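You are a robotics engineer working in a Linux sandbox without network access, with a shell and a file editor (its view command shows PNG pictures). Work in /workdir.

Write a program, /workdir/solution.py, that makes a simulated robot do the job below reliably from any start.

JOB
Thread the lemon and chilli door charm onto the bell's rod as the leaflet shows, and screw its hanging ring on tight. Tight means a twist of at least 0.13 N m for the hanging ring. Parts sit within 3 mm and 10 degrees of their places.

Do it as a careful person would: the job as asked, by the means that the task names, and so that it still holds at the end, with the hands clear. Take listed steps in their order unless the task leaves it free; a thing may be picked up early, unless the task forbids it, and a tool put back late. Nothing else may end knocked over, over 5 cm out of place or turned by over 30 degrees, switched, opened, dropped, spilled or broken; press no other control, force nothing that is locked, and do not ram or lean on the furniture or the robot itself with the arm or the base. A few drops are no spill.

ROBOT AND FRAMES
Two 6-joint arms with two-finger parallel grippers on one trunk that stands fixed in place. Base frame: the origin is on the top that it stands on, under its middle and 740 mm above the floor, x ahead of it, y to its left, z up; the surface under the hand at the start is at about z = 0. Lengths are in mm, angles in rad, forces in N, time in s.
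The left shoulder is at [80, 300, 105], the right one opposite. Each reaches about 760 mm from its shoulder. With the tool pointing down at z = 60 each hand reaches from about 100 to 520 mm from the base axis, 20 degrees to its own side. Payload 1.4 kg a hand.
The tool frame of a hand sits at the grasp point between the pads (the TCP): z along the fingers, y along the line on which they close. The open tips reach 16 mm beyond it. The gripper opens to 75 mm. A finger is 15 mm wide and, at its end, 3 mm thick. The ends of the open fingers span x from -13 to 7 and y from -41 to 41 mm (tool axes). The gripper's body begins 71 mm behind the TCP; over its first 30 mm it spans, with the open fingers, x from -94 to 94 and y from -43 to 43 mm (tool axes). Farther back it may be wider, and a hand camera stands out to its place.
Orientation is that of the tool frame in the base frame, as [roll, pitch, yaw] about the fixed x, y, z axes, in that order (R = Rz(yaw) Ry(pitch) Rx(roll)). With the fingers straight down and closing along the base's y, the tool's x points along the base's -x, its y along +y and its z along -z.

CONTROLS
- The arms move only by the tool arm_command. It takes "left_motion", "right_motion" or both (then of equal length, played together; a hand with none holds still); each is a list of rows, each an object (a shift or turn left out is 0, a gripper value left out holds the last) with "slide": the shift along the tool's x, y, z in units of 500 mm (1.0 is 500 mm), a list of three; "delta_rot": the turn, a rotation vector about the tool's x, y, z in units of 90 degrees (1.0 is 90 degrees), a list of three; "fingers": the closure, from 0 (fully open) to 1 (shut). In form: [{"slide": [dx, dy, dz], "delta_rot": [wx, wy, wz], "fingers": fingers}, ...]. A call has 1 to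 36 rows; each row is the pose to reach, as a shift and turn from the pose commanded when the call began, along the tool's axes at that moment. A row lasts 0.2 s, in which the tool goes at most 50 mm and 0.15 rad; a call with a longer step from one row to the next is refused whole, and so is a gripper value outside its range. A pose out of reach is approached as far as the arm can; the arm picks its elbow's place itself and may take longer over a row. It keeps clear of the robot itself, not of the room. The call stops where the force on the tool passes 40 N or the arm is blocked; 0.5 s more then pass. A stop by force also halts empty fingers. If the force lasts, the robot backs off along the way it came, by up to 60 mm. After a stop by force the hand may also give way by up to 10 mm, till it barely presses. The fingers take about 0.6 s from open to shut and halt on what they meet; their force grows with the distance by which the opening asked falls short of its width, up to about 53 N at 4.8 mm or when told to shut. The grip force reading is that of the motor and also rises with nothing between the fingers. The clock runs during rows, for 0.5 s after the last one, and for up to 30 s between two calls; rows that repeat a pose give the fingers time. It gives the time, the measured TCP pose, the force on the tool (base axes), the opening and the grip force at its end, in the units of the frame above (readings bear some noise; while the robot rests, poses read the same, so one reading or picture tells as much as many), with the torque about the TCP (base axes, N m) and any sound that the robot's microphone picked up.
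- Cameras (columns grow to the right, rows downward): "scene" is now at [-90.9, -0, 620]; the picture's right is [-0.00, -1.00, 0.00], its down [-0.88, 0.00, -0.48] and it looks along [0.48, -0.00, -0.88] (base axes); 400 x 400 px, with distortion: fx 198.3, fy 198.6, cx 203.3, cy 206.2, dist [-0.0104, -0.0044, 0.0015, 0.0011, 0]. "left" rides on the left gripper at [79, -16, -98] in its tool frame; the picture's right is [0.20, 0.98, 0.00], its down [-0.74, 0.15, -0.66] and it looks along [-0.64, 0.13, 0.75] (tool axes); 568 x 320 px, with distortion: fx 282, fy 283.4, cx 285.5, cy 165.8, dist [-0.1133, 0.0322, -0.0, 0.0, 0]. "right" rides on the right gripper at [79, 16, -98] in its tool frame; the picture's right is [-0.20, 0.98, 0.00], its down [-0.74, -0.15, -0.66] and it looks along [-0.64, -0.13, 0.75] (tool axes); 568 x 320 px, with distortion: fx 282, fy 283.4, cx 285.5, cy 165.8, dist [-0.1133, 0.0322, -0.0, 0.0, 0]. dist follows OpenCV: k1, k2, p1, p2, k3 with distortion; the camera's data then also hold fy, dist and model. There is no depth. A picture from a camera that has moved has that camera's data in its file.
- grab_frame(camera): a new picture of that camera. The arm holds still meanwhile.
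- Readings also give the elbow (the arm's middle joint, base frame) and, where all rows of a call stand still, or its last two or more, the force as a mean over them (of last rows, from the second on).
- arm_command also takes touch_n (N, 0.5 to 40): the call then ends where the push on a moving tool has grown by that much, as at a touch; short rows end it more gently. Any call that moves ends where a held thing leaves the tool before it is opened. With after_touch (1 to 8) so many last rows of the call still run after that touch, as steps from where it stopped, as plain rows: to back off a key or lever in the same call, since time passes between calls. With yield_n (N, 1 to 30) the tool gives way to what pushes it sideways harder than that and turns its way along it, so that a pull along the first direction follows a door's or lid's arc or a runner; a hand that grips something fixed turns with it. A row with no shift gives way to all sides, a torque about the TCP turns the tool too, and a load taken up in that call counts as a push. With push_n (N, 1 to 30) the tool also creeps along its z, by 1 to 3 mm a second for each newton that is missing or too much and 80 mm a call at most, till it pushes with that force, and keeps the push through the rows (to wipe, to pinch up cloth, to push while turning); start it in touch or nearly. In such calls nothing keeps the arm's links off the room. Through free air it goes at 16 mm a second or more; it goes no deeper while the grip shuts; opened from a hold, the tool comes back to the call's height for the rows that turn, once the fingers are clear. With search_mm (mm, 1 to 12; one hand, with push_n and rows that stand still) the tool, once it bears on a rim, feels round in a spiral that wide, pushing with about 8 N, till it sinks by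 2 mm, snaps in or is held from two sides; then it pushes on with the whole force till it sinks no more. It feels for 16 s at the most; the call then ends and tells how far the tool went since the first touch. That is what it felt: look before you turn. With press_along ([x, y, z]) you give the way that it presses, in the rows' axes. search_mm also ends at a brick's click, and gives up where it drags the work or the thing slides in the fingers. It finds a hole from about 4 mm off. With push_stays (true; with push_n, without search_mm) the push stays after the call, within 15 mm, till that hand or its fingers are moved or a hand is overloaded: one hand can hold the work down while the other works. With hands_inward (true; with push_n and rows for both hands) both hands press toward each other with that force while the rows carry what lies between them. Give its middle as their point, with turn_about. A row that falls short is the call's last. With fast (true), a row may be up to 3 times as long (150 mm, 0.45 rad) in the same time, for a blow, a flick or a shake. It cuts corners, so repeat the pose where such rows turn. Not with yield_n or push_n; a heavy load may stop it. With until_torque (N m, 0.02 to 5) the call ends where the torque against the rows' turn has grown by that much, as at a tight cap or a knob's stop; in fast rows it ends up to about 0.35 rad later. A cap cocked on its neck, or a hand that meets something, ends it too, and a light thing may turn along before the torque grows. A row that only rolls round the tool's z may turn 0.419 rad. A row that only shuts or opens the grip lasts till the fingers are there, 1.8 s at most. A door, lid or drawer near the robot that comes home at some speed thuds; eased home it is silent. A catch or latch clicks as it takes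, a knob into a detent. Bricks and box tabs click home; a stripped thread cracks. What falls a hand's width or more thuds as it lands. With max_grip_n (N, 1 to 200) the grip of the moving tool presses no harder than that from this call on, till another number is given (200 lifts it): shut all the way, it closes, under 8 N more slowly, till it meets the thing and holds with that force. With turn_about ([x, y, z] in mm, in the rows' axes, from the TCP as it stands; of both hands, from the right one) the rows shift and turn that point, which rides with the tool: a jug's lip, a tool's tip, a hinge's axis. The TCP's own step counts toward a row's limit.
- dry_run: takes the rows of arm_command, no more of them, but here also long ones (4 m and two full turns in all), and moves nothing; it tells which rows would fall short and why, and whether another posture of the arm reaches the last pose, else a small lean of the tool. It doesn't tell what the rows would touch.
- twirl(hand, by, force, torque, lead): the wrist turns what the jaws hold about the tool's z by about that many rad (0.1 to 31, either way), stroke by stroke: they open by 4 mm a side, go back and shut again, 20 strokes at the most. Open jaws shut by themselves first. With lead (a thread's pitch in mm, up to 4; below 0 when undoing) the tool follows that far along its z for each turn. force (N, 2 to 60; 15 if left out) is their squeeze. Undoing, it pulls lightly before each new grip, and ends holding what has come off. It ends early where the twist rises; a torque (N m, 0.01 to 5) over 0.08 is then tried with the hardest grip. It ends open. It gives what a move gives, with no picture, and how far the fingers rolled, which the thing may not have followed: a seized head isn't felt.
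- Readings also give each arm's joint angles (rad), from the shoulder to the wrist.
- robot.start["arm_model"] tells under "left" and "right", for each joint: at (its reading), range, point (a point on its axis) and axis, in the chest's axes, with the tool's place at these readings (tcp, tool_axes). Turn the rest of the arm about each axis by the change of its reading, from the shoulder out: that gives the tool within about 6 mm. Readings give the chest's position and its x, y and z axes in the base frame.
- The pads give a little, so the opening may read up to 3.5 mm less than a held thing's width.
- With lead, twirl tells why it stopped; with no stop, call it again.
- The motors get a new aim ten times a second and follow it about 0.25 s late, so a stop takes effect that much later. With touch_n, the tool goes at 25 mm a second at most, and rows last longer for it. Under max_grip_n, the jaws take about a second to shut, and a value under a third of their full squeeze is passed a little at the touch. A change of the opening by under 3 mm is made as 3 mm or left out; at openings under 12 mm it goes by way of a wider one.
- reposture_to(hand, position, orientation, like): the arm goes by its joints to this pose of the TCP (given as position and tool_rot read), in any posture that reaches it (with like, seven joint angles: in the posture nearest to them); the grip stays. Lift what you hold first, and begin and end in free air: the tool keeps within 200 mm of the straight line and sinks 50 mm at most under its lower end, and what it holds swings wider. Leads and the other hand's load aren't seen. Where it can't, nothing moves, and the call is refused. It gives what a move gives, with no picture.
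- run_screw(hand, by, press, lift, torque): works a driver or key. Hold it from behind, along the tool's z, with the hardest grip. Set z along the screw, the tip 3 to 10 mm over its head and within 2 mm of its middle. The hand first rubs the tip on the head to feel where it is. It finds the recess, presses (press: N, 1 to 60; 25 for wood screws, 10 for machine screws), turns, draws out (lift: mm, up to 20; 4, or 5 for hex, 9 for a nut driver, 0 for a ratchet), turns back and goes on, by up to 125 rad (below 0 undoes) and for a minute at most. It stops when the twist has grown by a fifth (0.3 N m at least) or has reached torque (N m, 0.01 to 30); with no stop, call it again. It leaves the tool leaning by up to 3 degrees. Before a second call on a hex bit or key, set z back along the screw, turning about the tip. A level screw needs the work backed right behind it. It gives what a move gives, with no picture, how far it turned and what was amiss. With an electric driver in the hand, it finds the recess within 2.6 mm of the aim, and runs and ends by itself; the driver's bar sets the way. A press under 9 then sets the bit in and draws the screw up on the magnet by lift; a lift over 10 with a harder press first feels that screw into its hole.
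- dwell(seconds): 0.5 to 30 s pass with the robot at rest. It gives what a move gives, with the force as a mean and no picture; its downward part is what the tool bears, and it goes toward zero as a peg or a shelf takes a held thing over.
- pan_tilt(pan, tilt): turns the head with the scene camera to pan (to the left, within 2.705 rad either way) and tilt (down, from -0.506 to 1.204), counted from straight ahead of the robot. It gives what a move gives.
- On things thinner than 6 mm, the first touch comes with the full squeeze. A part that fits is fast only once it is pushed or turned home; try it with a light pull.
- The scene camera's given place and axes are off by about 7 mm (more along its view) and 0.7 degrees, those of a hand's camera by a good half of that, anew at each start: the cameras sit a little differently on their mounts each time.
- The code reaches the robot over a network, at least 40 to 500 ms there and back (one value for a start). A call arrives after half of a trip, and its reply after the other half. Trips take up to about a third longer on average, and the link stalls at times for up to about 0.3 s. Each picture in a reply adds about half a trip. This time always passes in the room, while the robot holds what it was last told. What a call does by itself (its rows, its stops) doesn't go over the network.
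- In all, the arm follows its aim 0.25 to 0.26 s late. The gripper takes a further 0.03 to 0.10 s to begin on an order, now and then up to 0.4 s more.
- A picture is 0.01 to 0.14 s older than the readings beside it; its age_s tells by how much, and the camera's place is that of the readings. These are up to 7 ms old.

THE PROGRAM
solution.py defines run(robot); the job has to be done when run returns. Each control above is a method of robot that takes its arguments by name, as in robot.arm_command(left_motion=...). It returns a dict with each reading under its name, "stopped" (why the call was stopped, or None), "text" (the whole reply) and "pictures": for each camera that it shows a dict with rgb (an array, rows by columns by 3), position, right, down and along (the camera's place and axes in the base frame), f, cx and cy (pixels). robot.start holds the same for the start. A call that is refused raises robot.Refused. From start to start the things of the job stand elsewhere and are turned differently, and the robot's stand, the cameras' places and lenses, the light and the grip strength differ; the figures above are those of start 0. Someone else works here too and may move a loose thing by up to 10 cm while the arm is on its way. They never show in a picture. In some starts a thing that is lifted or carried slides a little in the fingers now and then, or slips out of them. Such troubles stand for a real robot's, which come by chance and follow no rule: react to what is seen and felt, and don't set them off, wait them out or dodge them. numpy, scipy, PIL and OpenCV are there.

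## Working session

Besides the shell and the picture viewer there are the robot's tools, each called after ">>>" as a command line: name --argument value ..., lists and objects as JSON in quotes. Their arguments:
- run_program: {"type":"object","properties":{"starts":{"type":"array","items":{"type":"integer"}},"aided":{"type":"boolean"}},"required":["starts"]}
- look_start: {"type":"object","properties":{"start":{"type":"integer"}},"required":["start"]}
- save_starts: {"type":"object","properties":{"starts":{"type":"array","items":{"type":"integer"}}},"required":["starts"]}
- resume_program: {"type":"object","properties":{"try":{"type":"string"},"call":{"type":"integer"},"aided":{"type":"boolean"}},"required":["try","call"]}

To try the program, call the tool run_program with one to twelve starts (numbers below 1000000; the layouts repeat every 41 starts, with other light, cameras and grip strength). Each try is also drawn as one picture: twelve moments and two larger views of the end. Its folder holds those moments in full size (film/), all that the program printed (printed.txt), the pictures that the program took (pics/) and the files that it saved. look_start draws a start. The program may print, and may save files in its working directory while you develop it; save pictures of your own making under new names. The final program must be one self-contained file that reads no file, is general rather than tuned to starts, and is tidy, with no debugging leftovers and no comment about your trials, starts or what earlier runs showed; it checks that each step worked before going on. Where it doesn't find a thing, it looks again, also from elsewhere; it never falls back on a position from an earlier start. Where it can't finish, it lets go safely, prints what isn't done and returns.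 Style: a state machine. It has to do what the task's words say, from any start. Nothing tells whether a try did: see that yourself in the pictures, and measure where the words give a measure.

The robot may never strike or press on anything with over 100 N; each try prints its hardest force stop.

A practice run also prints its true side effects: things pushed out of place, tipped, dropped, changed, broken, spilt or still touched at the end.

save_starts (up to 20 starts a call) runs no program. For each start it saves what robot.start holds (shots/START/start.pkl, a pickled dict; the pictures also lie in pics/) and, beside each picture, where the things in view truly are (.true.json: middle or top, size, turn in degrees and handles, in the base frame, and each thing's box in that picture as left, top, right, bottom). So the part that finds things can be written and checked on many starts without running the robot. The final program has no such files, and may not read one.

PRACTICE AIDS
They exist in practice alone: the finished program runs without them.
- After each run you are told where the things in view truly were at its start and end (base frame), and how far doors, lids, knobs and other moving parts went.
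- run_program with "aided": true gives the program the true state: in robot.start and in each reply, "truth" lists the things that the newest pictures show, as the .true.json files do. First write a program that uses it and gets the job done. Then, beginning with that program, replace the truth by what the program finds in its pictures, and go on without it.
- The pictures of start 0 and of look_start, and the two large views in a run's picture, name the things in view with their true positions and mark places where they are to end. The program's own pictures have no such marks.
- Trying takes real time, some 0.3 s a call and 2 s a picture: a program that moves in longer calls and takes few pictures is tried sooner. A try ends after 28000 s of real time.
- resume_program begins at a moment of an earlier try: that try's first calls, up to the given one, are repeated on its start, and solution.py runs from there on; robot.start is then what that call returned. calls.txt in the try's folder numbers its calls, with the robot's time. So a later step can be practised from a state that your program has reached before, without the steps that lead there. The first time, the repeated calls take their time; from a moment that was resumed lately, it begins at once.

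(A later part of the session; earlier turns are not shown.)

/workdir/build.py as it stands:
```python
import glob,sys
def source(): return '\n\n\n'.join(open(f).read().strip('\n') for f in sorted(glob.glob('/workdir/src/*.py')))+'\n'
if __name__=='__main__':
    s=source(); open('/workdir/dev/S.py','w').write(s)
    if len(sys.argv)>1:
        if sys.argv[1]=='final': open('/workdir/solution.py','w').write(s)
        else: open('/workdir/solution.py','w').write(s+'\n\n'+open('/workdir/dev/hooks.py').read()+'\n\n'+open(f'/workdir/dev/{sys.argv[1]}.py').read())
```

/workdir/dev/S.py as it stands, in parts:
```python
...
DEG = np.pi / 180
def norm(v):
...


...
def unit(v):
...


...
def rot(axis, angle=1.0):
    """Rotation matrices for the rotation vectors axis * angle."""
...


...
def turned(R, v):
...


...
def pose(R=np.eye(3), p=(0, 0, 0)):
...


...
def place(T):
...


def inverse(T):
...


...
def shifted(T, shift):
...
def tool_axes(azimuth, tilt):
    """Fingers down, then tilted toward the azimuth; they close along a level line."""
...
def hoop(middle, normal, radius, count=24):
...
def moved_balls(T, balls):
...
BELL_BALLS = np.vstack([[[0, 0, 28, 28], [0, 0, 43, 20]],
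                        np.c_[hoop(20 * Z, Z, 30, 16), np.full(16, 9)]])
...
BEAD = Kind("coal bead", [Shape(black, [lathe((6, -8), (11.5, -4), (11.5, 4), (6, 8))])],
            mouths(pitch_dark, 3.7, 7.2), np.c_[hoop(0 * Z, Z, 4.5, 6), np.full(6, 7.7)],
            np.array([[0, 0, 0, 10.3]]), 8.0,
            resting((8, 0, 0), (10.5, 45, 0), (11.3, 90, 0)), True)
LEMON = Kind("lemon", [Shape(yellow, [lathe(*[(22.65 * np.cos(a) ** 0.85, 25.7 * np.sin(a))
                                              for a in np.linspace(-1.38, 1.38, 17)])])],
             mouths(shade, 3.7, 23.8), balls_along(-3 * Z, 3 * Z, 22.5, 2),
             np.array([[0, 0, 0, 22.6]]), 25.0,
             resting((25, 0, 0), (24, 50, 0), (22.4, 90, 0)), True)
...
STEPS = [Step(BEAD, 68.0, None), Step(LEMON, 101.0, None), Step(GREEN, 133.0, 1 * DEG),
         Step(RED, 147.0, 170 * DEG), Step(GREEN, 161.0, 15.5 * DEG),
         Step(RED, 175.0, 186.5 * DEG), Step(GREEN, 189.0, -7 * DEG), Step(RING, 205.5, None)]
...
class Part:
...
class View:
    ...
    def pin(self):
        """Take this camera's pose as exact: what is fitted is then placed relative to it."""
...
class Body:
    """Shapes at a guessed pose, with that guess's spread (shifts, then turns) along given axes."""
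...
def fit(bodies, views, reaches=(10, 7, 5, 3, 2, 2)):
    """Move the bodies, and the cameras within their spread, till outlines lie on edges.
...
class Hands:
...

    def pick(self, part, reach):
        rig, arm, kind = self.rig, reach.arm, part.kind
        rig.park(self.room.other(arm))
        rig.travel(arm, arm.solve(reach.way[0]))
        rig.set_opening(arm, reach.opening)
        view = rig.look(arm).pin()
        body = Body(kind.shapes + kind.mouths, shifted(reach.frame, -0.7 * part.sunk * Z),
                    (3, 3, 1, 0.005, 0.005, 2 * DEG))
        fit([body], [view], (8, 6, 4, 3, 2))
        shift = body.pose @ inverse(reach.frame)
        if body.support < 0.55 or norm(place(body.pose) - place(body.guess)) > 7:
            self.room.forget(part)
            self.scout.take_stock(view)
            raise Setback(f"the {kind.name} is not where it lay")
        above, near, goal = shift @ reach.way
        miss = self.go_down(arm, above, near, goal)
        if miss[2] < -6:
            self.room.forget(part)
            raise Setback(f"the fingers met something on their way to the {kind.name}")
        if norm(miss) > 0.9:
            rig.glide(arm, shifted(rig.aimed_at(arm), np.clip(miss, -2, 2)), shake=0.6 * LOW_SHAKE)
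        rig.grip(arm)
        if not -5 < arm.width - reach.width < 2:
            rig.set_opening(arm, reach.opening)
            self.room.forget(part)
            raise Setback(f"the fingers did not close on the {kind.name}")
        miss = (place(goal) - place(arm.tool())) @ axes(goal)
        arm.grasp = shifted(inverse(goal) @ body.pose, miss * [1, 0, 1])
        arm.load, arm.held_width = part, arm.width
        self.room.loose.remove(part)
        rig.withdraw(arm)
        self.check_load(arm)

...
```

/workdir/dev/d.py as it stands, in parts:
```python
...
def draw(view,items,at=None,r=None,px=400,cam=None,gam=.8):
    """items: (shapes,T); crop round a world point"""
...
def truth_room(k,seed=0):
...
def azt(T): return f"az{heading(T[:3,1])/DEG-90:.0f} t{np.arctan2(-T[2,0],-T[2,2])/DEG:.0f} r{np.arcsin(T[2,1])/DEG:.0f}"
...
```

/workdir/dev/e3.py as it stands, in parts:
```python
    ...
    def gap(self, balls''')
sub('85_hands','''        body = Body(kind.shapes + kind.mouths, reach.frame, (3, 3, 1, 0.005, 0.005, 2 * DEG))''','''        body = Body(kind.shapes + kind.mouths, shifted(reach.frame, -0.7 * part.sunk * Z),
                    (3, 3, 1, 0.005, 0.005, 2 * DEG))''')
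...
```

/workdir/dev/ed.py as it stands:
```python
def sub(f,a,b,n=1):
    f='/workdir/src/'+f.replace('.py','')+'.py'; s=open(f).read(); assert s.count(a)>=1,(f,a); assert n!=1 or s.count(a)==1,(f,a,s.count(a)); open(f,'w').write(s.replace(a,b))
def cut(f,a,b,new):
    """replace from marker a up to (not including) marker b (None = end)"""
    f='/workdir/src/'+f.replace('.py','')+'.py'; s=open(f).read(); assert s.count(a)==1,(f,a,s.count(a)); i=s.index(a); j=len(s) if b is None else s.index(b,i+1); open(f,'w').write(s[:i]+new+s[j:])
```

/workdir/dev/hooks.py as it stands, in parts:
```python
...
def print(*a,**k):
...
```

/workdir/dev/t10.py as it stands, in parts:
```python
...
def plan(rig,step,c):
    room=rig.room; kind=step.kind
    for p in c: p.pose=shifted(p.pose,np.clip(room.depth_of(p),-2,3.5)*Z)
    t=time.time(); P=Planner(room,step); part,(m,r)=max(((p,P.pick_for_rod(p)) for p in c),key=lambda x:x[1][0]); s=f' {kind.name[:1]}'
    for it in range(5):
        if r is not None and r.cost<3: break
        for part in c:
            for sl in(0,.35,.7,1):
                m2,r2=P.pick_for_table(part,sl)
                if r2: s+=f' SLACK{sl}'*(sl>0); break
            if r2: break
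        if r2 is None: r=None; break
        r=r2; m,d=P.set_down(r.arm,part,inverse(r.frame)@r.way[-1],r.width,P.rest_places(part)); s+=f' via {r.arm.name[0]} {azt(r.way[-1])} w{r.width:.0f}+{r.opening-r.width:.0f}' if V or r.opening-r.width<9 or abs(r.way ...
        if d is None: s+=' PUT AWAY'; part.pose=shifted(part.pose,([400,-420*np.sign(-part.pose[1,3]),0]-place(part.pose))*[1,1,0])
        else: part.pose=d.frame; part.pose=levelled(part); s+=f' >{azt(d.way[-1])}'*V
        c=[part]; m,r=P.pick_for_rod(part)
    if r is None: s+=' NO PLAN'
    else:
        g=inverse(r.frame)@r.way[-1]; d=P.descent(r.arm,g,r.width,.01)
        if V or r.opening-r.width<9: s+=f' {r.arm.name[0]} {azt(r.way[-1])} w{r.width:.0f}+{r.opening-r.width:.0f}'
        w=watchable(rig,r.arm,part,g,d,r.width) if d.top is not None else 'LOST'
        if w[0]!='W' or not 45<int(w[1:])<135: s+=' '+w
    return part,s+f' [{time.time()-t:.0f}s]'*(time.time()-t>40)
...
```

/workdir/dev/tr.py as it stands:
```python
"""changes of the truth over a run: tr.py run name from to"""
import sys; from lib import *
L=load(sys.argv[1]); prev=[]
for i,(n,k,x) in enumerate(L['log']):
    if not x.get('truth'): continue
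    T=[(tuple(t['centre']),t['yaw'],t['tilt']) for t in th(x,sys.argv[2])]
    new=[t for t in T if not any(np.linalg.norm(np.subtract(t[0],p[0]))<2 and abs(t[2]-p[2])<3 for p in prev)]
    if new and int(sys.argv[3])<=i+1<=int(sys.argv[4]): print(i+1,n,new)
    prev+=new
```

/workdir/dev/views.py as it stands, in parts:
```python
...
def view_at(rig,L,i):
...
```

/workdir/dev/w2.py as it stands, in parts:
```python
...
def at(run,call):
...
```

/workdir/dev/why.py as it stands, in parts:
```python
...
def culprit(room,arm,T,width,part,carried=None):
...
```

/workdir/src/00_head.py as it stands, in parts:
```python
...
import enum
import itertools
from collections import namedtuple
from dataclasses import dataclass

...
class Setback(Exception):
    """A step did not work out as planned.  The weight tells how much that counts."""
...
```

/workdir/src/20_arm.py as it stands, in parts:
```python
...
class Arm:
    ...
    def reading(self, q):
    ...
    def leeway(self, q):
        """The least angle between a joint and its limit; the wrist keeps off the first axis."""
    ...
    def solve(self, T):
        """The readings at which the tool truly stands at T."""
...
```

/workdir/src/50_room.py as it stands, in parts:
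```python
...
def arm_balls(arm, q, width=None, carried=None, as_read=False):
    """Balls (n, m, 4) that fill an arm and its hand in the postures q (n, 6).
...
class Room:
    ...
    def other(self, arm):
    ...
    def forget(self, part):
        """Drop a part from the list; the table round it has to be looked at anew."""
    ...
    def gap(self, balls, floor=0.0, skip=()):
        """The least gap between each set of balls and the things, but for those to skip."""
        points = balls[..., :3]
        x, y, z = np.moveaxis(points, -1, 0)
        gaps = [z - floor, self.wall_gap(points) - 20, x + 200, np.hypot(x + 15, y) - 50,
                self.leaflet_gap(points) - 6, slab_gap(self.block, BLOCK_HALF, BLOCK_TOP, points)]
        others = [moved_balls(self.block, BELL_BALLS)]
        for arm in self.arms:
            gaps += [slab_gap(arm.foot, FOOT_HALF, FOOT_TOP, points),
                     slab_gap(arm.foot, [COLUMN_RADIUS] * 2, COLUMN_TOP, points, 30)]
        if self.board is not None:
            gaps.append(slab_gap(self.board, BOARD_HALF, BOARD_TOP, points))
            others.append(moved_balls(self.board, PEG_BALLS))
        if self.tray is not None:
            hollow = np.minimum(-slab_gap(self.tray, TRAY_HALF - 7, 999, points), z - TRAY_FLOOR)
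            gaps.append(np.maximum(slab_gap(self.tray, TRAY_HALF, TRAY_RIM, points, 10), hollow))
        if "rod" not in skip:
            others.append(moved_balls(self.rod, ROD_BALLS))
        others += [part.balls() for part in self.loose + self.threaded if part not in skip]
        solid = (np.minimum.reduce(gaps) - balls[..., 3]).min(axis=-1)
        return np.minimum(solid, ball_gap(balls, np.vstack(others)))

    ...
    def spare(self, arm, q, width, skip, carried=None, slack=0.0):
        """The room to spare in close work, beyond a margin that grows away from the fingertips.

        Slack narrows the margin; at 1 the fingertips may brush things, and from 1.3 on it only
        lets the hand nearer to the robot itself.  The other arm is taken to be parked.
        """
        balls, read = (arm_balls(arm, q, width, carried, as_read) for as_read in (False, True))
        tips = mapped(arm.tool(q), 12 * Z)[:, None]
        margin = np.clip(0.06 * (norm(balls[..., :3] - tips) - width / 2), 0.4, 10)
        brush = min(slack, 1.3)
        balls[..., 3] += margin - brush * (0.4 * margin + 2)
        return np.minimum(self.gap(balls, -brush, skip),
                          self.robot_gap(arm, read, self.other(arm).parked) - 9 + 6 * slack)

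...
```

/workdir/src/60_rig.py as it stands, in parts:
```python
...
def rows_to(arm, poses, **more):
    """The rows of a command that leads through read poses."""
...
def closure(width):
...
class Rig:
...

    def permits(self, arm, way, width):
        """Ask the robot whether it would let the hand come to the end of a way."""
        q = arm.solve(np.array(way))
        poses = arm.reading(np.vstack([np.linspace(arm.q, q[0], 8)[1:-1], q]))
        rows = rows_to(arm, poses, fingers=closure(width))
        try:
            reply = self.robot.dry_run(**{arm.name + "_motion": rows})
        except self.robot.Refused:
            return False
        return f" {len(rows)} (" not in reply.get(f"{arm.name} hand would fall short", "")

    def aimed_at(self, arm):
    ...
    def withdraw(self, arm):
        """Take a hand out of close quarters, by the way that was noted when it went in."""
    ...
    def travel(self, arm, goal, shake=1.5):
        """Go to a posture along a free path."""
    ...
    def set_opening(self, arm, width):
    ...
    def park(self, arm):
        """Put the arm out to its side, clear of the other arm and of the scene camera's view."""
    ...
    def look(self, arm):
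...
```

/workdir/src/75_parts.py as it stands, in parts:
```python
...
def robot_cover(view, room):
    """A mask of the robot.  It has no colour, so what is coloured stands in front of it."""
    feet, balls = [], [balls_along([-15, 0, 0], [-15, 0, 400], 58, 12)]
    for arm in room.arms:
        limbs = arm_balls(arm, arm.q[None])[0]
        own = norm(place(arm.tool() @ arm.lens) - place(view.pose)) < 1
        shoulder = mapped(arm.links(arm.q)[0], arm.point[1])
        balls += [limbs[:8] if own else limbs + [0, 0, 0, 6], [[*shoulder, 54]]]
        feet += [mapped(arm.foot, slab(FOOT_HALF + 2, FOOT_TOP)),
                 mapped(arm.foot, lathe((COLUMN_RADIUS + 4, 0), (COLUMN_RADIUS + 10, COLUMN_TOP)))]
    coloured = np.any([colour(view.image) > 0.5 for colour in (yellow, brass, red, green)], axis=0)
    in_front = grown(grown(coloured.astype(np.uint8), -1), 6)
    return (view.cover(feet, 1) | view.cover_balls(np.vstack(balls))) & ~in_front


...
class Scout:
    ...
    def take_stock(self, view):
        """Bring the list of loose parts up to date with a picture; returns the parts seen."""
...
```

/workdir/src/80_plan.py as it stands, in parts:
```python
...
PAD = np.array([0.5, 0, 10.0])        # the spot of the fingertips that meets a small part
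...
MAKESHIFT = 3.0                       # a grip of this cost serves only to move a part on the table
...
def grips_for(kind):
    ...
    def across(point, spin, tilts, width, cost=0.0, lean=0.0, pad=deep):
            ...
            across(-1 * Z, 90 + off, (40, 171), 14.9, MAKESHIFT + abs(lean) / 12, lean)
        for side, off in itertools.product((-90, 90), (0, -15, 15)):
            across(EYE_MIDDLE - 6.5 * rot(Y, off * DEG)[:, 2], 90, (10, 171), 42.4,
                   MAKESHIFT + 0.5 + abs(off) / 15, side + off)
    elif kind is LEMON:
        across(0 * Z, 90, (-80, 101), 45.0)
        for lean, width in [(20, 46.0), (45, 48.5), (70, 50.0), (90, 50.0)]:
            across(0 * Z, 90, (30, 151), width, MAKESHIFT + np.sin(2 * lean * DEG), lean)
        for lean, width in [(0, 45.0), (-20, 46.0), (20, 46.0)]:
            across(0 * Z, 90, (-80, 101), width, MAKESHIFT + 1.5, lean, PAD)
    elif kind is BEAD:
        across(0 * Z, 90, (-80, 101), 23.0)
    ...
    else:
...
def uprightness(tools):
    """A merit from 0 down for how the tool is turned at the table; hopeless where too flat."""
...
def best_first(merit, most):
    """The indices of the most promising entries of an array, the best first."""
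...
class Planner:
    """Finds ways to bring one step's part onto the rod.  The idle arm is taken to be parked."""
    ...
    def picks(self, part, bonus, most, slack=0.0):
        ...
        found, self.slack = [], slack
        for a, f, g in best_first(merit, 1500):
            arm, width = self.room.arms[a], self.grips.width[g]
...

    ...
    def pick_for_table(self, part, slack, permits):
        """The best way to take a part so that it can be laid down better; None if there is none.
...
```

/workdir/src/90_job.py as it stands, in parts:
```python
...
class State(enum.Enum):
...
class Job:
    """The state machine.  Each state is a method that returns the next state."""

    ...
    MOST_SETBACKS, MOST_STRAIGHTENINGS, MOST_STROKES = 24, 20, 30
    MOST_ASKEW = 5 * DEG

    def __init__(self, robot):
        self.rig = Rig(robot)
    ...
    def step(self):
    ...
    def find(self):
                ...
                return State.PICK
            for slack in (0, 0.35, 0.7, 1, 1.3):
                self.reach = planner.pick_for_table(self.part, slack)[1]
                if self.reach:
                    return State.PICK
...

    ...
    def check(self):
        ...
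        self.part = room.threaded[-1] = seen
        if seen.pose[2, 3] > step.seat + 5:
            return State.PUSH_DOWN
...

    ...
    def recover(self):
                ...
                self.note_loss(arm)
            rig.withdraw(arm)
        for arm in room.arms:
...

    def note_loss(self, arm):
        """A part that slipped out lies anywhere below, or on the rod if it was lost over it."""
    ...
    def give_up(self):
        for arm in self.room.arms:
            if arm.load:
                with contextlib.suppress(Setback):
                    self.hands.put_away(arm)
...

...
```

```bash
cd /workdir/dev && python - <<'E'
from ed import *
cut('60_rig','    def permits(','        try:\n            reply = self.robot.dry_run','''    def permits(self, reach):
        """Ask the robot whether the hand may go a way, and a little nearer to its arm's base."""
        arm, goal = reach.arm, reach.way[-1]
        inward = unit((arm.point[0] - place(goal)) * [1, 1, 0])
        q = arm.solve(np.array([*reach.way, shifted(goal, 2 * inward)]))
        poses = arm.reading(np.vstack([np.linspace(arm.q, q[0], 8)[1:-1], q]))
        rows = rows_to(arm, poses, fingers=closure(reach.opening))
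''')
sub('90_job','''            for slack in (0, 0.35, 0.7, 1, 1.3):
                self.reach = planner.pick_for_table(self.part, slack)[1]
''','''            for slack in self.SLACKS:
                self.reach = planner.pick_for_table(self.part, slack, self.rig.permits)
''')
sub('90_job','''    MOST_ASKEW = 5 * DEG
''','''    MOST_ASKEW = 5 * DEG
    SLACKS = 0, 0.35, 0.7, 1, 1.3, 2, 2.6, 3.2, 3.8
''')
cut('90_job','        for arm in room.arms:\n            if arm.load and arm.width < 2:','            rig.withdraw(arm)','''        for arm in room.arms:
            if arm.load and arm.width < (7 if self.failed is State.THREAD else 2):
                self.note_loss(arm)
''')
sub('90_job','''        for arm in self.room.arms:
            if arm.load:
                with contextlib''','''        for arm in 3 * self.room.arms:
            if arm.load:
                with contextlib''')
E
sed -i 's/m2,r2=P.pick_for_table(part,sl)/m2,r2=0,P.pick_for_table(part,sl,lambda r:True)/; s/for sl in(0,.35,.7,1):/for sl in Job.SLACKS:/' t10.py
cd .. && python build.py && cd dev && cat > w8.py <<'E'
from d import *
rig=truth_room(8); room=rig.room; room.loose=[p for p in room.loose if p.kind is not BEAD]; arm=room.arms[0]
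q=np.array([[1.45,-1.133,2.016,1.084,2.244,0.429],arm.HOME]); print(arm.leeway(q),arm.leeway(q[0]))
part=Part(LEMON,pose(rot(Z,-15*DEG)@rot(X,25*DEG),[124,315,25])); room.loose.append(part)
P=Planner(room,STEPS[1])
for sl in Job.SLACKS:
    t=time.time(); o=[]; P.pick_for_table(part,sl,lambda r:o.append(f'{azt(r.way[-1])} {place(r.way[-1]).round()}+{r.opening-r.width:.0f}')); print(sl,round(time.time()-t),len(o),o[:4])
E
OMP_NUM_THREADS=1 python w8.py
```

```text
[-0.16  0.13] -0.1644935063989637
0 6 0 []
0.35 8 0 []
0.7 7 0 []
1 8 0 []
1.3 7 0 []
2 6 0 []
2.6 5 0 []
3.2 6 0 []
3.8 14 18 ['az17 t-12 r21 [123. 313.  29.]+16', 'az17 t-17 r21 [124. 313.  29.]+16', 'az47 t-28 r12 [125. 314.  29.]+16', 'az33 t-22 r17 [124. 314.  29.]+16']
```

```bash
cd /workdir/dev && cat > w8.py <<'E'
from why import *
rig=truth_room(8); room=rig.room; room.loose=[p for p in room.loose if p.kind is not BEAD]; arm=room.arms[0]
part=Part(LEMON,pose(rot(Z,-15*DEG)@rot(X,25*DEG),[124,315,25])); room.loose.append(part)
for az,t in((40,-40),(40,-30),(30,-40),(50,-40),(40,-50)):
  R=tool_axes(az*DEG,t*DEG); T=pose(R,place(part.pose)-turned(R,PAD)+3*Z)
  print(az,t,uprightness(T),[culprit(room,arm,shifted(T,s)[None],55,part) for s in(0*Z,16*Z,62*Z,16*Z-46/.76*R[:,2],62*Z+28*X)])
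E
OMP_NUM_THREADS=1 python w8.py
```

```text
40 -40 -1.3395555688102185 [{'board': -2.7, 'foot': -3.9, 'own': -13.5}, {'foot': -3.9, 'own': -14.8}, {'own': -29.1}, {}, {'own': -10.2}]
40 -30 -0.33974596215561303 [{'foot': -3.9, 'own': -14.7}, {'foot': -3.9, 'own': -14.2}, {'own': -28.6}, {'own': -1.5}, {'own': -9.8}]
30 -40 -1.3395555688102185 [{'board': -8.1, 'foot': -0.5, 'own': -16.0}, {'foot': -0.5, 'own': -13.7}, {'own': -24.2}, {}, {'own': -5.3}]
50 -40 -1.3395555688102185 [{'foot': -6.6, 'own': -16.2}, {'foot': -6.6, 'own': -19.3}, {'own': -34.0}, {}, {'own': -14.7}]
40 -50 -inf [{'floor': -17.5, 'board': -8.3, 'foot': -3.9, 'own': -13.3}, {'floor': -1.5, 'board': -4.1, 'foot': -3.9, 'own': -15.0}, {'own': -29.4}, {}, {'own': -10.3}]
```

```bash
cd /workdir/dev && python - <<'E'
from ed import *
sub('50_room','''        balls, read = (arm_balls(arm, q, width, carried, as_read) for as_read in (False, True))
''','''        balls, read = arm_balls(arm, q, width, carried), arm_balls(arm, q, width, as_read=True)
''')
sub('50_room','''        others = [moved_balls(self.block, BELL_BALLS)]
''','''        others = [moved_balls(self.block, BELL_BALLS), [[*arm.point[1], 38] for arm in self.arms]]
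''')
sub('60_rig','''        return f" {len(rows)} (" not in reply.get(f"{arm.name} hand would fall short", "")
''','''        short = reply.get(f"{arm.name} hand would fall short", "").split("(")[0]
        return all(int(row) <= len(rows) - len(q) for row in re.findall(r"\\d+", short))
''')
sub('00_head','import itertools\n','import itertools\nimport re\n')
E
cd .. && python build.py && cd dev && cat > w8.py <<'E'
from d import *
rig=truth_room(8); room=rig.room; room.loose=[p for p in room.loose if p.kind is not BEAD]; arm=room.arms[0]
part=Part(LEMON,pose(rot(Z,-15*DEG)@rot(X,25*DEG),[124,315,25])); room.loose.append(part)
P=Planner(room,STEPS[1])
for sl in Job.SLACKS[4:]:
    t=time.time(); o=[]; P.pick_for_table(part,sl,lambda r:o.append(f'{azt(r.way[-1])} {place(r.way[-1]).round()}+{r.opening-r.width:.0f}')); print(sl,round(time.time()-t),len(o),o[:4])
E
OMP_NUM_THREADS=1 python w8.py; grep -n "not where\|no room\|no free" -B2 -A1 ../runs/038_start249/dev.txt | cut -c1-200 | head -60
```

```text
1.3 4 0 []
2 4 0 []
2.6 3 0 []
3.2 2 0 []
3.8 2 0 []
3-  139 #43 find [34s cpu 4] coal  [ 30. 126.  18.] err [-1.8  1.4 -0.3] tilt 0/0 0.90 right az175 t35 r-0 w23+16
4-  160 #48 pick FAILED 
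5:PICK: the coal bead is not where it lay
6-  160 #48 recover [0s cpu 0] 
7-  206 #60 find [46s cpu 3] coal  [91. 94. 18.] err [-2.1  0.7 -0.3] tilt 0/0 0.92 right az163 t35 r-0 w23+16
8-  230 #66 pick FAILED 
9:PICK: the coal bead is not where it lay
10-  230 #66 recover [0s cpu 0] 
11-  265 #75 find [35s cpu 3] coal  [91. 94. 18.] err [-1.9  1.3 -0.3] tilt 0/0 0.94 right az171 t35 r0 w23+16
12-  289 #81 pick FAILED 
13:PICK: the coal bead is not where it lay
14-  289 #81 recover [0s cpu 0] 
15-  325 #90 find [36s cpu 2] coal  [91. 94. 18.] err [-1.8  0.6 -0.3] tilt 0/0 0.95 right az166 t35 r-0 w23+16
16-  346 #95 pick FAILED 
17:PICK: the coal bead is not where it lay
18-  346 #95 recover [0s cpu 0] 
--
29-PICK: the left arm was stopped: stopped in row 9 (left hand): the held thing left the tool; the commanded pose is now the measured one
30-  489 #144 recover FAILED 
31:RECOVER: there is no room to put the lemon down
32-  489 #144 recover [0s cpu 0] 
--
60-  954 #291 find [22s cpu 3] green [ 301. -273.    8.] err [-4.9 -2.9  0.5] tilt 0/0 yaw 3 0.84 left az-49 t40 r0 w17+16
61-  959 #292 pick FAILED 
62:PICK: no free way for the left arm
63-  959 #292 recover [0s cpu 0] 
```

```bash
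cd /workdir/dev && python - <<'E'
from ed import *
sub('50_room','''        others = [moved_balls(self.block, BELL_BALLS), [[*arm.point[1], 38] for arm in self.arms]]
''','''        others = [moved_balls(self.block, BELL_BALLS)]
''')
E
cd .. && python build.py && cd dev && OMP_NUM_THREADS=1 python w8.py
cat > w7.py <<'E'
from w2 import *
from views import view_at
run='038_start249'; ims=[]
for tag,i in((43,48),(60,66),(75,81),(90,95)):
    rig,L=at(run,tag); room=rig.room; part=[p for p in room.loose if p.kind is BEAD][0]; v=view_at(rig,L,i).pin(); k=BEAD
    body=Body(k.shapes+k.mouths,part.pose,(3,3,1,.005,.005,2*DEG)); fit([body],[v],(8,6,4,3,2)); print(body.support,place(body.pose)-place(body.guess),[t['centre'] for t in L['log'][i-1][2]['truth'] if 'bead' in t['name']],rig.arms[1].q)
    ims+=[draw(v,[(k.shapes,part.pose)],place(part.pose),45,300),draw(v,[(k.shapes,body.pose)],place(part.pose),45,300)]
cv2.imwrite('v.png',np.vstack([np.hstack(ims[i::2]) for i in range(2)])[...,::-1])
E
python w7.py; sed -n 1,3p ../runs/038_start249/dev.txt;  sed -n 18,40p ../runs/038_start249/dev.txt | cut -c1-180
```

```text
1.3 6 0 []
2 5 1 ['az1 t-23 r24 [128. 311.  33.]+16']
2.6 7 5 ['az1 t-23 r24 [124. 313.  30.]+10', 'az1 t-23 r24 [128. 311.  33.]+16', 'az17 t-22 r21 [124. 313.  29.]+16', 'az33 t-22 r17 [129. 315.  34.]+16']
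3.2 8 10 ['az17 t-17 r21 [124. 313.  29.]+16', 'az33 t-22 r17 [124. 314.  29.]+16', 'az1 t-23 r24 [124. 313.  30.]+10', 'az1 t-18 r24 [123. 313.  30.]+16']
3.8 9 18 ['az17 t-12 r21 [123. 313.  29.]+16', 'az17 t-17 r21 [124. 313.  29.]+16', 'az47 t-28 r12 [125. 314.  29.]+16', 'az33 t-22 r17 [124. 314.  29.]+16']
0.0 [0. 0. 0.] [[93.0, 93.0, 18.0]] [ 1.42  0.59  1.19  1.33  0.92 -1.65]
0.16670142091627368 [-1.62  2.11  0.38] [[93.0, 93.0, 18.0]] [ 1.26  0.42  1.45  1.21  0.93 -1.61]
0.1391452344156555 [-2.15  0.91  0.48] [[93.0, 93.0, 18.0]] [ 1.26  0.5   1.33  1.35  0.94 -1.76]
0.14990743914127683 [-2.17  1.95  0.51] [[93.0, 93.0, 18.0]] [ 1.26  0.46  1.4   1.27  0.93 -1.68]
   10 #4 survey [10s cpu 2] 
  106 #35 calibrate [96s cpu 7] [244.37 -52.04   0.  ] [-0.4 -0.2  0.  -4.8 -1.4  0.6] [0.4 0.7 0.2 1.9 1.6 1.4] board [109.  97.   0.] tray [ 418. -164.    0.] leaf [509. 118.   0.]
  139 #43 find [34s cpu 4] coal  [ 30. 126.  18.] err [-1.8  1.4 -0.3] tilt 0/0 0.90 right az175 t35 r-0 w23+16
  346 #95 recover [0s cpu 0] 
  381 #104 find [35s cpu 2] coal  [91. 94. 18.] err [-1.8  1.2 -0.3] tilt 0/0 0.90 left az-36 t35 r0 w23+16
  400 #111 pick [19s cpu 0] w 21.6 coal  [ 63. 114.  80.] err [-2.5  1.6  1.8] tilt 1/0
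   sight 0.94 0.98 [31. 23.] [77. 79.] miss [ 0.2 -0.3 12.7] lean [ 1.8 -1.4] tip [242.8 -51.4 208.7]
   sight 0.94 0.99 [32. 21.] [89. 79.] miss [ 0.7 -1.   5.1] lean [-0.2  0.7] tip [242.2 -51.7 208.7]
   sight 0.94 0.99 [32. 23.] [83. 80.] miss [0.2 0.2 9.5] lean [0.  0.3] tip [242.4 -51.5 208.6]
  427 #124 line_up [26s cpu 1] az-60 t37 r0 depth 100
  440 #128 thread [13s cpu 0] 
  448 #131 check [9s cpu 0] coal  [243. -51.  69.] err [-1.2  0.6  0.7] tilt 0/0 0.71 z 68.7 yaw -0.2 rod [245.0, -52.0, 114.0] y-45.0 t0
  462 #135 find [14s cpu 2] lemon [157. 155.  36.] err [-1.4  1.8  0.5] tilt 0/0 0.96 left az27 t30 r0 w45+16
  488 #143 pick FAILED l w28.2 F[-0.8  0.2 -0.1] q[ 1.31 -0.27  2.18  1.44  2.11  1.81] 
PICK: the left arm was stopped: stopped in row 9 (left hand): the held thing left the tool; the commanded pose is now the measured one
  489 #144 recover FAILED 
RECOVER: there is no room to put the lemon down
  489 #144 recover [0s cpu 0] 
  505 #150 find [16s cpu 1] lemon [133. 141.  36.] err [-1.1  1.3  0.5] tilt 0/0 0.92 left az-137 t30 r-0 w45+16
  530 #159 pick [24s cpu 0] w 43.2 lemon [152. 160.  97.] err [-1.3  1.9  0.2] tilt 0/1
   sight 0.87 0.98 [76. 43.] [76. 77.] miss [0.1 1.5 9.6] lean [-0.  -0.7] tip [241.9 -51.2 208.6]
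   sight 0.89 0.99 [76. 48.] [77. 77.] miss [-0.3 -0.   7.9] lean [-0.3 -0.2] tip [241.6 -51.2 208.8]
  554 #170 line_up [24s cpu 1] az-60 t30 r-0 depth 105
  567 #174 thread [13s cpu 0] 
  576 #177 check [9s cpu 0] lemon [242. -51. 105.] err [-3.4  2.3  3.5] tilt 0/0 0.86 z 104.5 yaw -0.1 rod [244.0, -52.0, 114.0] y-45.0 t0
  606 #185 find [30s cpu 11] green [ 378. -200.   11.] err [-5.7 -1.9 -0.1] tilt 0/0 yaw 3 0.77 right az134 t-15 r-0 w17+16
```

View /workdir/dev/v.png

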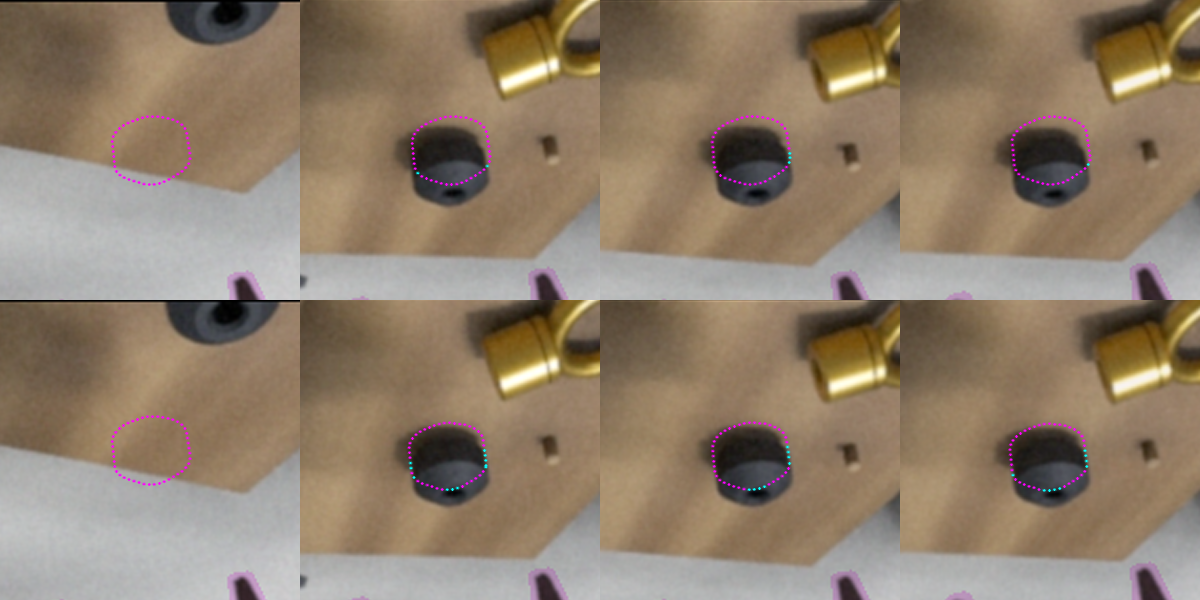

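```bash
cd /workdir/dev && python - <<'E'
from ed import *
cut('85_hands','    def pick(self, part, reach):','        above, near, goal = shift @ reach.way','''    def sight_below(self, part, reach):
        """The part's pose as the hand that hovers over it sees it."""
        view, kind, bodies = self.rig.look(reach.arm).pin(), part.kind, []
        for shift in np.vstack([0 * Z, hoop(0 * Z, Z, 6, 6)]) - 0.7 * part.sunk * Z:
            bodies.append(Body(kind.shapes + kind.mouths, shifted(reach.frame, shift),
                               (3, 3, 1, 0.005, 0.005, 2 * DEG)))
            fit(bodies[-1:], [view], (8, 6, 4, 3, 2))
        body = max(bodies, key=lambda body: body.support + 0.1 * (body is bodies[0]))
        if body.support < 0.55 or norm(place(body.pose - reach.frame)) > 11:
            self.room.forget(part)
            self.scout.take_stock(view)
            raise Setback(f"the {kind.name} is not where it lay")
        return body.pose

    def pick(self, part, reach):
        rig, arm, kind = self.rig, reach.arm, part.kind
        rig.park(self.room.other(arm))
        rig.travel(arm, arm.solve(reach.way[0]))
        rig.set_opening(arm, reach.opening)
        seen = self.sight_below(part, reach)
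''')
sub('85_hands','above, near, goal = shift @ reach.way','above, near, goal = seen @ inverse(reach.frame) @ reach.way')
sub('85_hands','shifted(inverse(goal) @ body.pose, miss','shifted(inverse(goal) @ seen, miss')
sub('80_plan','''        for lean, width in [(0, 45.0), (-20, 46.0), (20, 46.0)]:
            across(0 * Z, 90, (-80, 101), width, MAKESHIFT + 1.5, lean, PAD)
''','''        for lean in range(-30, 31, 10):
            across(0 * Z, 90, (-80, 101), 45 + abs(lean) / 20, MAKESHIFT + 1.5, lean, PAD)
''')
sub('80_plan','best_first(merit, 1500)','best_first(merit, int(1500 * (1 + slack)))')
sub('90_job','if seen.pose[2, 3] > step.seat + 5:','if seen.pose[2, 3] > step.seat + 5 + self.setbacks / 6:')
E
cd .. && python build.py && cd dev && sed -i 's/o\[:4\]/o[:9]/' w8.py && OMP_NUM_THREADS=1 python w8.py
for s in 257 259 262 258; do echo == $s; grep -n "FAILED" -B4 -A1 ../runs/038_start$s/dev.txt | cut -c1-170 | head -24; done
```

```text
1.3 9 0 []
2 9 1 ['az1 t-23 r24 [128. 311.  33.]+16']
2.6 10 8 ['az1 t-23 r24 [124. 313.  30.]+10', 'az1 t-23 r24 [128. 311.  33.]+16', 'az17 t-22 r21 [124. 313.  29.]+16', 'az33 t-22 r17 [129. 315.  34.]+16', 'az30 t-22 r8 [128. 316.  34.]+16', 'az17 t-17 r21 [128. 313.  34.]+16', 'az15 t-28 r12 [129. 315.  33.]+16', 'az44 t-29 r3 [128. 318.  34.]+6']
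3.2 11 16 ['az17 t-17 r21 [124. 313.  29.]+16', 'az33 t-22 r17 [124. 314.  29.]+16', 'az1 t-23 r24 [124. 313.  30.]+10', 'az1 t-18 r24 [123. 313.  30.]+16', 'az30 t-12 r8 [127. 315.  35.]+16', 'az1 t-23 r24 [128. 311.  33.]+16', 'az44 t-29 r3 [128. 318.  34.]+16', 'az17 t-22 r21 [124. 313.  29.]+16', 'az1 t-13 r24 [127. 311.  34.]+16']
3.8 17 27 ['az17 t-12 r21 [123. 313.  29.]+16', 'az17 t-17 r21 [124. 313.  29.]+16', 'az47 t-28 r12 [125. 314.  29.]+16', 'az33 t-22 r17 [124. 314.  29.]+16', 'az47 t-23 r12 [125. 314.  29.]+16', 'az1 t-23 r24 [124. 313.  30.]+10', 'az1 t-13 r24 [123. 313.  29.]+16', 'az1 t-18 r24 [123. 313.  30.]+16', 'az-15 t-20 r25 [127. 310.  34.]+16']
== 257
56-  820 #298 pick [34s cpu 1] w 16.0 green [ 130. -165.   63.] err [-0.2 -1.2  0.5] tilt 3/1 yaw -0
57-   sight 0.64 0.77 [107.  45.] [21. 18.] miss [-23.5   7.8  12.4] lean [ 1.7 -0.6] tip [237.2  89.5 205.8]
58-   sight 0.67 0.77 [111.  46.] [23. 19.] miss [1.1 0.  8. ] lean [0.1 0.3] tip [236.1  89.4 205.9]
59-  841 #308 line_up [21s cpu 2] az-98 t37 r4 depth 34
60:  849 #311 thread FAILED 
61-THREAD: the green chilli did not go over the rod's tip
--
63-   sight 0.68 0.77 [109.  44.] [25. 15.] miss [-25.4   2.5   8. ] lean [ 0.9 -0.2] tip [237.   89.5 206.2]
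64-   sight 0.68 0.73 [112.  44.] [21. 15.] miss [1.4 0.9 7.3] lean [-0.2 -0.1] tip [236.2  89.5 206.1]
65-   sight 0.68 0.77 [114.  44.] [24. 16.] miss [ 0.4 -0.1  8.9] lean [-0.9  0.1] tip [236.1  89.4 206.2]
66-  866 #325 line_up [16s cpu 2] az-97 t37 r6 depth 34
67:  874 #328 thread FAILED 
68-THREAD: the green chilli did not go over the rod's tip
== 259
66-   sight 0.71 0.80 [108.  54.] [24. 14.] miss [-1.7  0.7  8. ] lean [ 0.1 -0.4] tip [286.1  -8.9 209.2]
67-   sight 0.72 0.83 [105.  57.] [26. 13.] miss [ 0.4 -0.9  6.9] lean [ 0.3 -0.1] tip [286.5  -9.  209.1]
68-   sight 0.68 0.82 [102.  57.] [23. 16.] miss [ 0.9 -0.3  8.1] lean [-0.1  0.2] tip [285.9  -8.2 209.1]
69-   sight 0.69 0.88 [100.  58.] [27. 16.] miss [-0.7  1.5  9.4] lean [-0.5 -0.6] tip [285.9  -8.2 209.3]
70: 1005 #345 line_up FAILED 
71-LINE_UP: the hanging ring could not be lined up with the rod
== 262
15-  289 #101 thread [14s cpu 0] 
16-  300 #104 check [10s cpu 0] lemon [286. 143. 103.] err [-0.6  2.8  2.1] tilt 0/0 0.93 z 103.1 yaw -0.7 rod [286.0, 140.0, 114.0] y-90.0 t0
17-  324 #111 find [24s cpu 4] green [184. -69.   8.] err [-1.4 -1.1  0.5] tilt 0/0 yaw 2 0.83 right az108 t40 r0 w17+16
18-  348 #119 pick [24s cpu 0] w 16.1 green [ 196. -108.   66.] err [ 0.3 -1.7  0.6] tilt 1/0 yaw 1
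19:  357 #122 line_up FAILED 
20-LINE_UP: no free way for the left arm
--
40-  586 #201 find [18s cpu 8] green [280. -50.  12.] err [-1.  -0.7  0.5] tilt 0/0 yaw 2 0.82 left az-88 t5 r0 w17+16
41-  625 #211 pick [39s cpu 0] w 16.4 green [280. -46.  67.] err [-0.   1.2 -0.5] tilt 2/1 yaw 2
42-  644 #217 lay_down [19s cpu 0] 
43-  668 #223 find [24s cpu 2] green [136. -45.   8.] err [-2.5  1.4  0.5] tilt 0/0 yaw 2 0.84 left az-149 t25 r-0 w17+16
44:  700 #232 pick FAILED 
45-PICK: the fingers did not close on the green chilli
== 258
60-  832 #319 line_up [19s cpu 1] az81 t27 r0 depth 34
61-  838 #323 thread [6s cpu 0] 
62-  849 #326 check [11s cpu 1] green [237. -15. 190.] err [-0.7 -0.5  0.6] tilt 0/0 yaw 2 0.68 z 189.6 yaw -6.4 rod [236.0, -10.0, 114.0] y-89.0 t0
63-  876 #332 find [26s cpu 20] hangi [311. 103.   9.] err [-2.4 -0.4 -0.1] tilt 86/86 yaw -0 0.88 right az141 t33 r-4 w42+16
64:  919 #341 pick FAILED l w74.5 F[ 0.4 -0.7 -0.4] q[-0.87 -0.3   1.91  1.1   1.57 -0.01] r w23.8 F[-1.1 -0.8 -1. ] q[ 0.85  0.76  1.09  1.25  0.95 -1.61] 
65-PICK: the right arm was stopped: stopped in row 6 (right hand): the held thing left the tool; the commanded pose is now the measured one
66-  938 #348 recover [19s cpu 1] 
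67:  960 #353 find FAILED 
68-FIND: the hanging ring could not be measured
69-  960 #353 recover [0s cpu 0] 
70:  972 #357 find FAILED 
71-FIND: the hanging ring could not be measured
```

```bash
cd /workdir/dev && python lg.py 038_start257 306 313; python lg.py 038_start257 323 329; sed -n 68,80p ../runs/038_start257/dev.txt | cut -c1-170; python tr.py 038_start257 'bell rod' 300 350; python lg.py 038_start262 227 233; ls ../runs/038_start257/*.png
```

```text
306 left 14 f  d [-2.6 23.2  7.1] p [243.8, 97.4, 223.6] w 16.0 g 26.7 F [-0.8, 1.2, -0.8] T [0.04, -0.04, 0.0]  
307 grab_frame {'camera': 'left'}
308 grab_frame {'camera': 'right'}
309 left 5 f  d [ 9.  -0.5 13.2] p [245.2, 94.2, 217.6] w 16.0 g 26.6 F [0.4, 0.2, 5.2] T [0.02, -0.07, 0.0]  
310 left 11 f  d [-0.  0. -0.] p [245.2, 93.5, 217.6] w 16.0 g 27.0 F [-0.5, -0.2, 3.7] T [0.0, -0.03, -0.02]  
311 left 11 f  d [ 0. -0.  0.] p [244.7, 93.9, 217.5] w 16.0 g 26.5 F [-0.2, 1.3, 2.8] T [-0.05, -0.03, -0.03]  
312 left 3 f  d [ -8.9   0.5 -13.3] p [242.7, 96.1, 224.4] w 16.0 g 27.0 F [-1.5, 1.4, -2.9] T [-0.04, -0.04, -0.04]  
313 grab_frame {'camera': 'left'}
323 left 11 f  d [-1.2 -1.1 -0.1] p [242.9, 97.3, 224.6] w 16.0 g 26.8 F [-0.8, 0.8, -1.8] T [0.01, 0.01, -0.01]  
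324 grab_frame {'camera': 'left'}
325 grab_frame {'camera': 'right'}
326 left 5 f  d [ 9.  -1.  13.2] p [244.0, 94.6, 217.1] w 16.0 g 26.2 F [-0.5, 1.3, 3.3] T [0.02, 0.0, -0.04]  
327 left 11 f  d [-0. -0.  0.] p [244.1, 94.6, 217.1] w 16.0 g 26.1 F [-0.7, 1.5, 3.1] T [-0.01, -0.06, 0.01]  
328 left 11 f  d [-0. -0. -0.] p [243.6, 94.7, 217.0] w 16.0 g 26.1 F [-1.6, 1.0, 2.3] T [-0.06, -0.02, -0.04]  
329 left 3 f  d [ -9.    1.  -13.2] p [241.8, 96.9, 224.2] w 16.0 g 26.4 F [-1.1, 0.8, -2.3] T [-0.07, 0.01, -0.01]  
THREAD: the green chilli did not go over the rod's tip
  875 #330 recover [1s cpu 0] 
   sight 0.74 0.76 [111.  46.] [21. 16.] miss [-24.5   1.1   7. ] lean [-0.9  1.3] tip [236.5  90.1 206.5]
   sight 0.69 0.76 [115.  42.] [22. 16.] miss [0.7 1.8 8.2] lean [-0.8 -0.7] tip [236.5  90.  206.5]
   sight 0.70 0.79 [113.  46.] [24. 17.] miss [ 0.5 -0.6  8.2] lean [-0.4  0.1] tip [236.3  90.  206.5]
  891 #342 line_up [16s cpu 2] az-96 t37 r4 depth 34
  897 #346 thread [6s cpu 0] 
  908 #349 check [11s cpu 1] green [238.  87. 189.] err [-0.1  0.9 -0.4] tilt 0/0 yaw 1 0.85 z 188.6 yaw -7.9 rod [236.0, 89.0, 114.0] y-90.0 t0
  926 #353 find [18s cpu 9] hangi [176. 199.   8.] err [-0.9  1.2  0.1] tilt 88/88 yaw 0 0.95 left az78 t6 r9 w42+10
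  951 #362 pick [24s cpu 0] w 41.6 hangi [180. 193.  70.] err [-0.4  0.5  0.6] tilt 86/87 yaw 177
  971 #368 lay_down [21s cpu 1] 
  985 #373 find [13s cpu 3] hangi [396. 279.   6.] err [-0.3  1.1  0.3] tilt 101/100 yaw -0 0.96 left az3 t-6 r-4 w30+16
 1001 #380 pick [16s cpu 0] w 28.4 hangi [400. 281.  65.] err [-0.9  1.2 -0. ] tilt 101/100 yaw -179
309 arm_command [((237.0, 88.0, 114.0), -90.0, 1)]
227 left 1 f 0.5653333333333332 d [0 0 0] p [153.9, -36.6, 81.5] w 32.2 g 0.1 F [-0.9, 1.1, -1.1] T [-0.02, 0.01, -0.01]  
228 grab_frame {'camera': 'left'}
229 left 20 f  d [ 4.7 -1.  66.2] p [134.8, -50.3, 22.7] w 32.2 g 0.1 F [-0.3, 2.0, -0.8] T [0.02, -0.04, 0.03]  
230 left 11 f  d [ 0.5 -0.5  2. ] p [134.4, -50.5, 22.6] w 32.5 g 0.0 F [0.9, -0.3, 2.7] T [0.02, 0.06, -0.02]  
231 left 1 f 1.0 d [0 0 0] p [134.3, -50.5, 22.7] w 0.0 g 41.4 F [0.5, -1.4, 1.9] T [0.09, 0.01, 0.03]  
232 left 1 f 0.5653333333333332 d [0 0 0] p [135.5, -54.1, 23.4] w 32.9 g 0.0 F [0.7, 1.0, 1.2] T [0.11, 0.1, -0.04]  
233 left 10 f  d [ -7.2   2.8 -67.1] p [153.0, -36.6, 79.0] w 32.9 g 0.0 F [-0.4, -0.3, -1.5] T [-0.01, -0.02, 0.05]  
../runs/038_start257/film.png
../runs/038_start257/sheet0.png
../runs/038_start257/sheet1.png
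```

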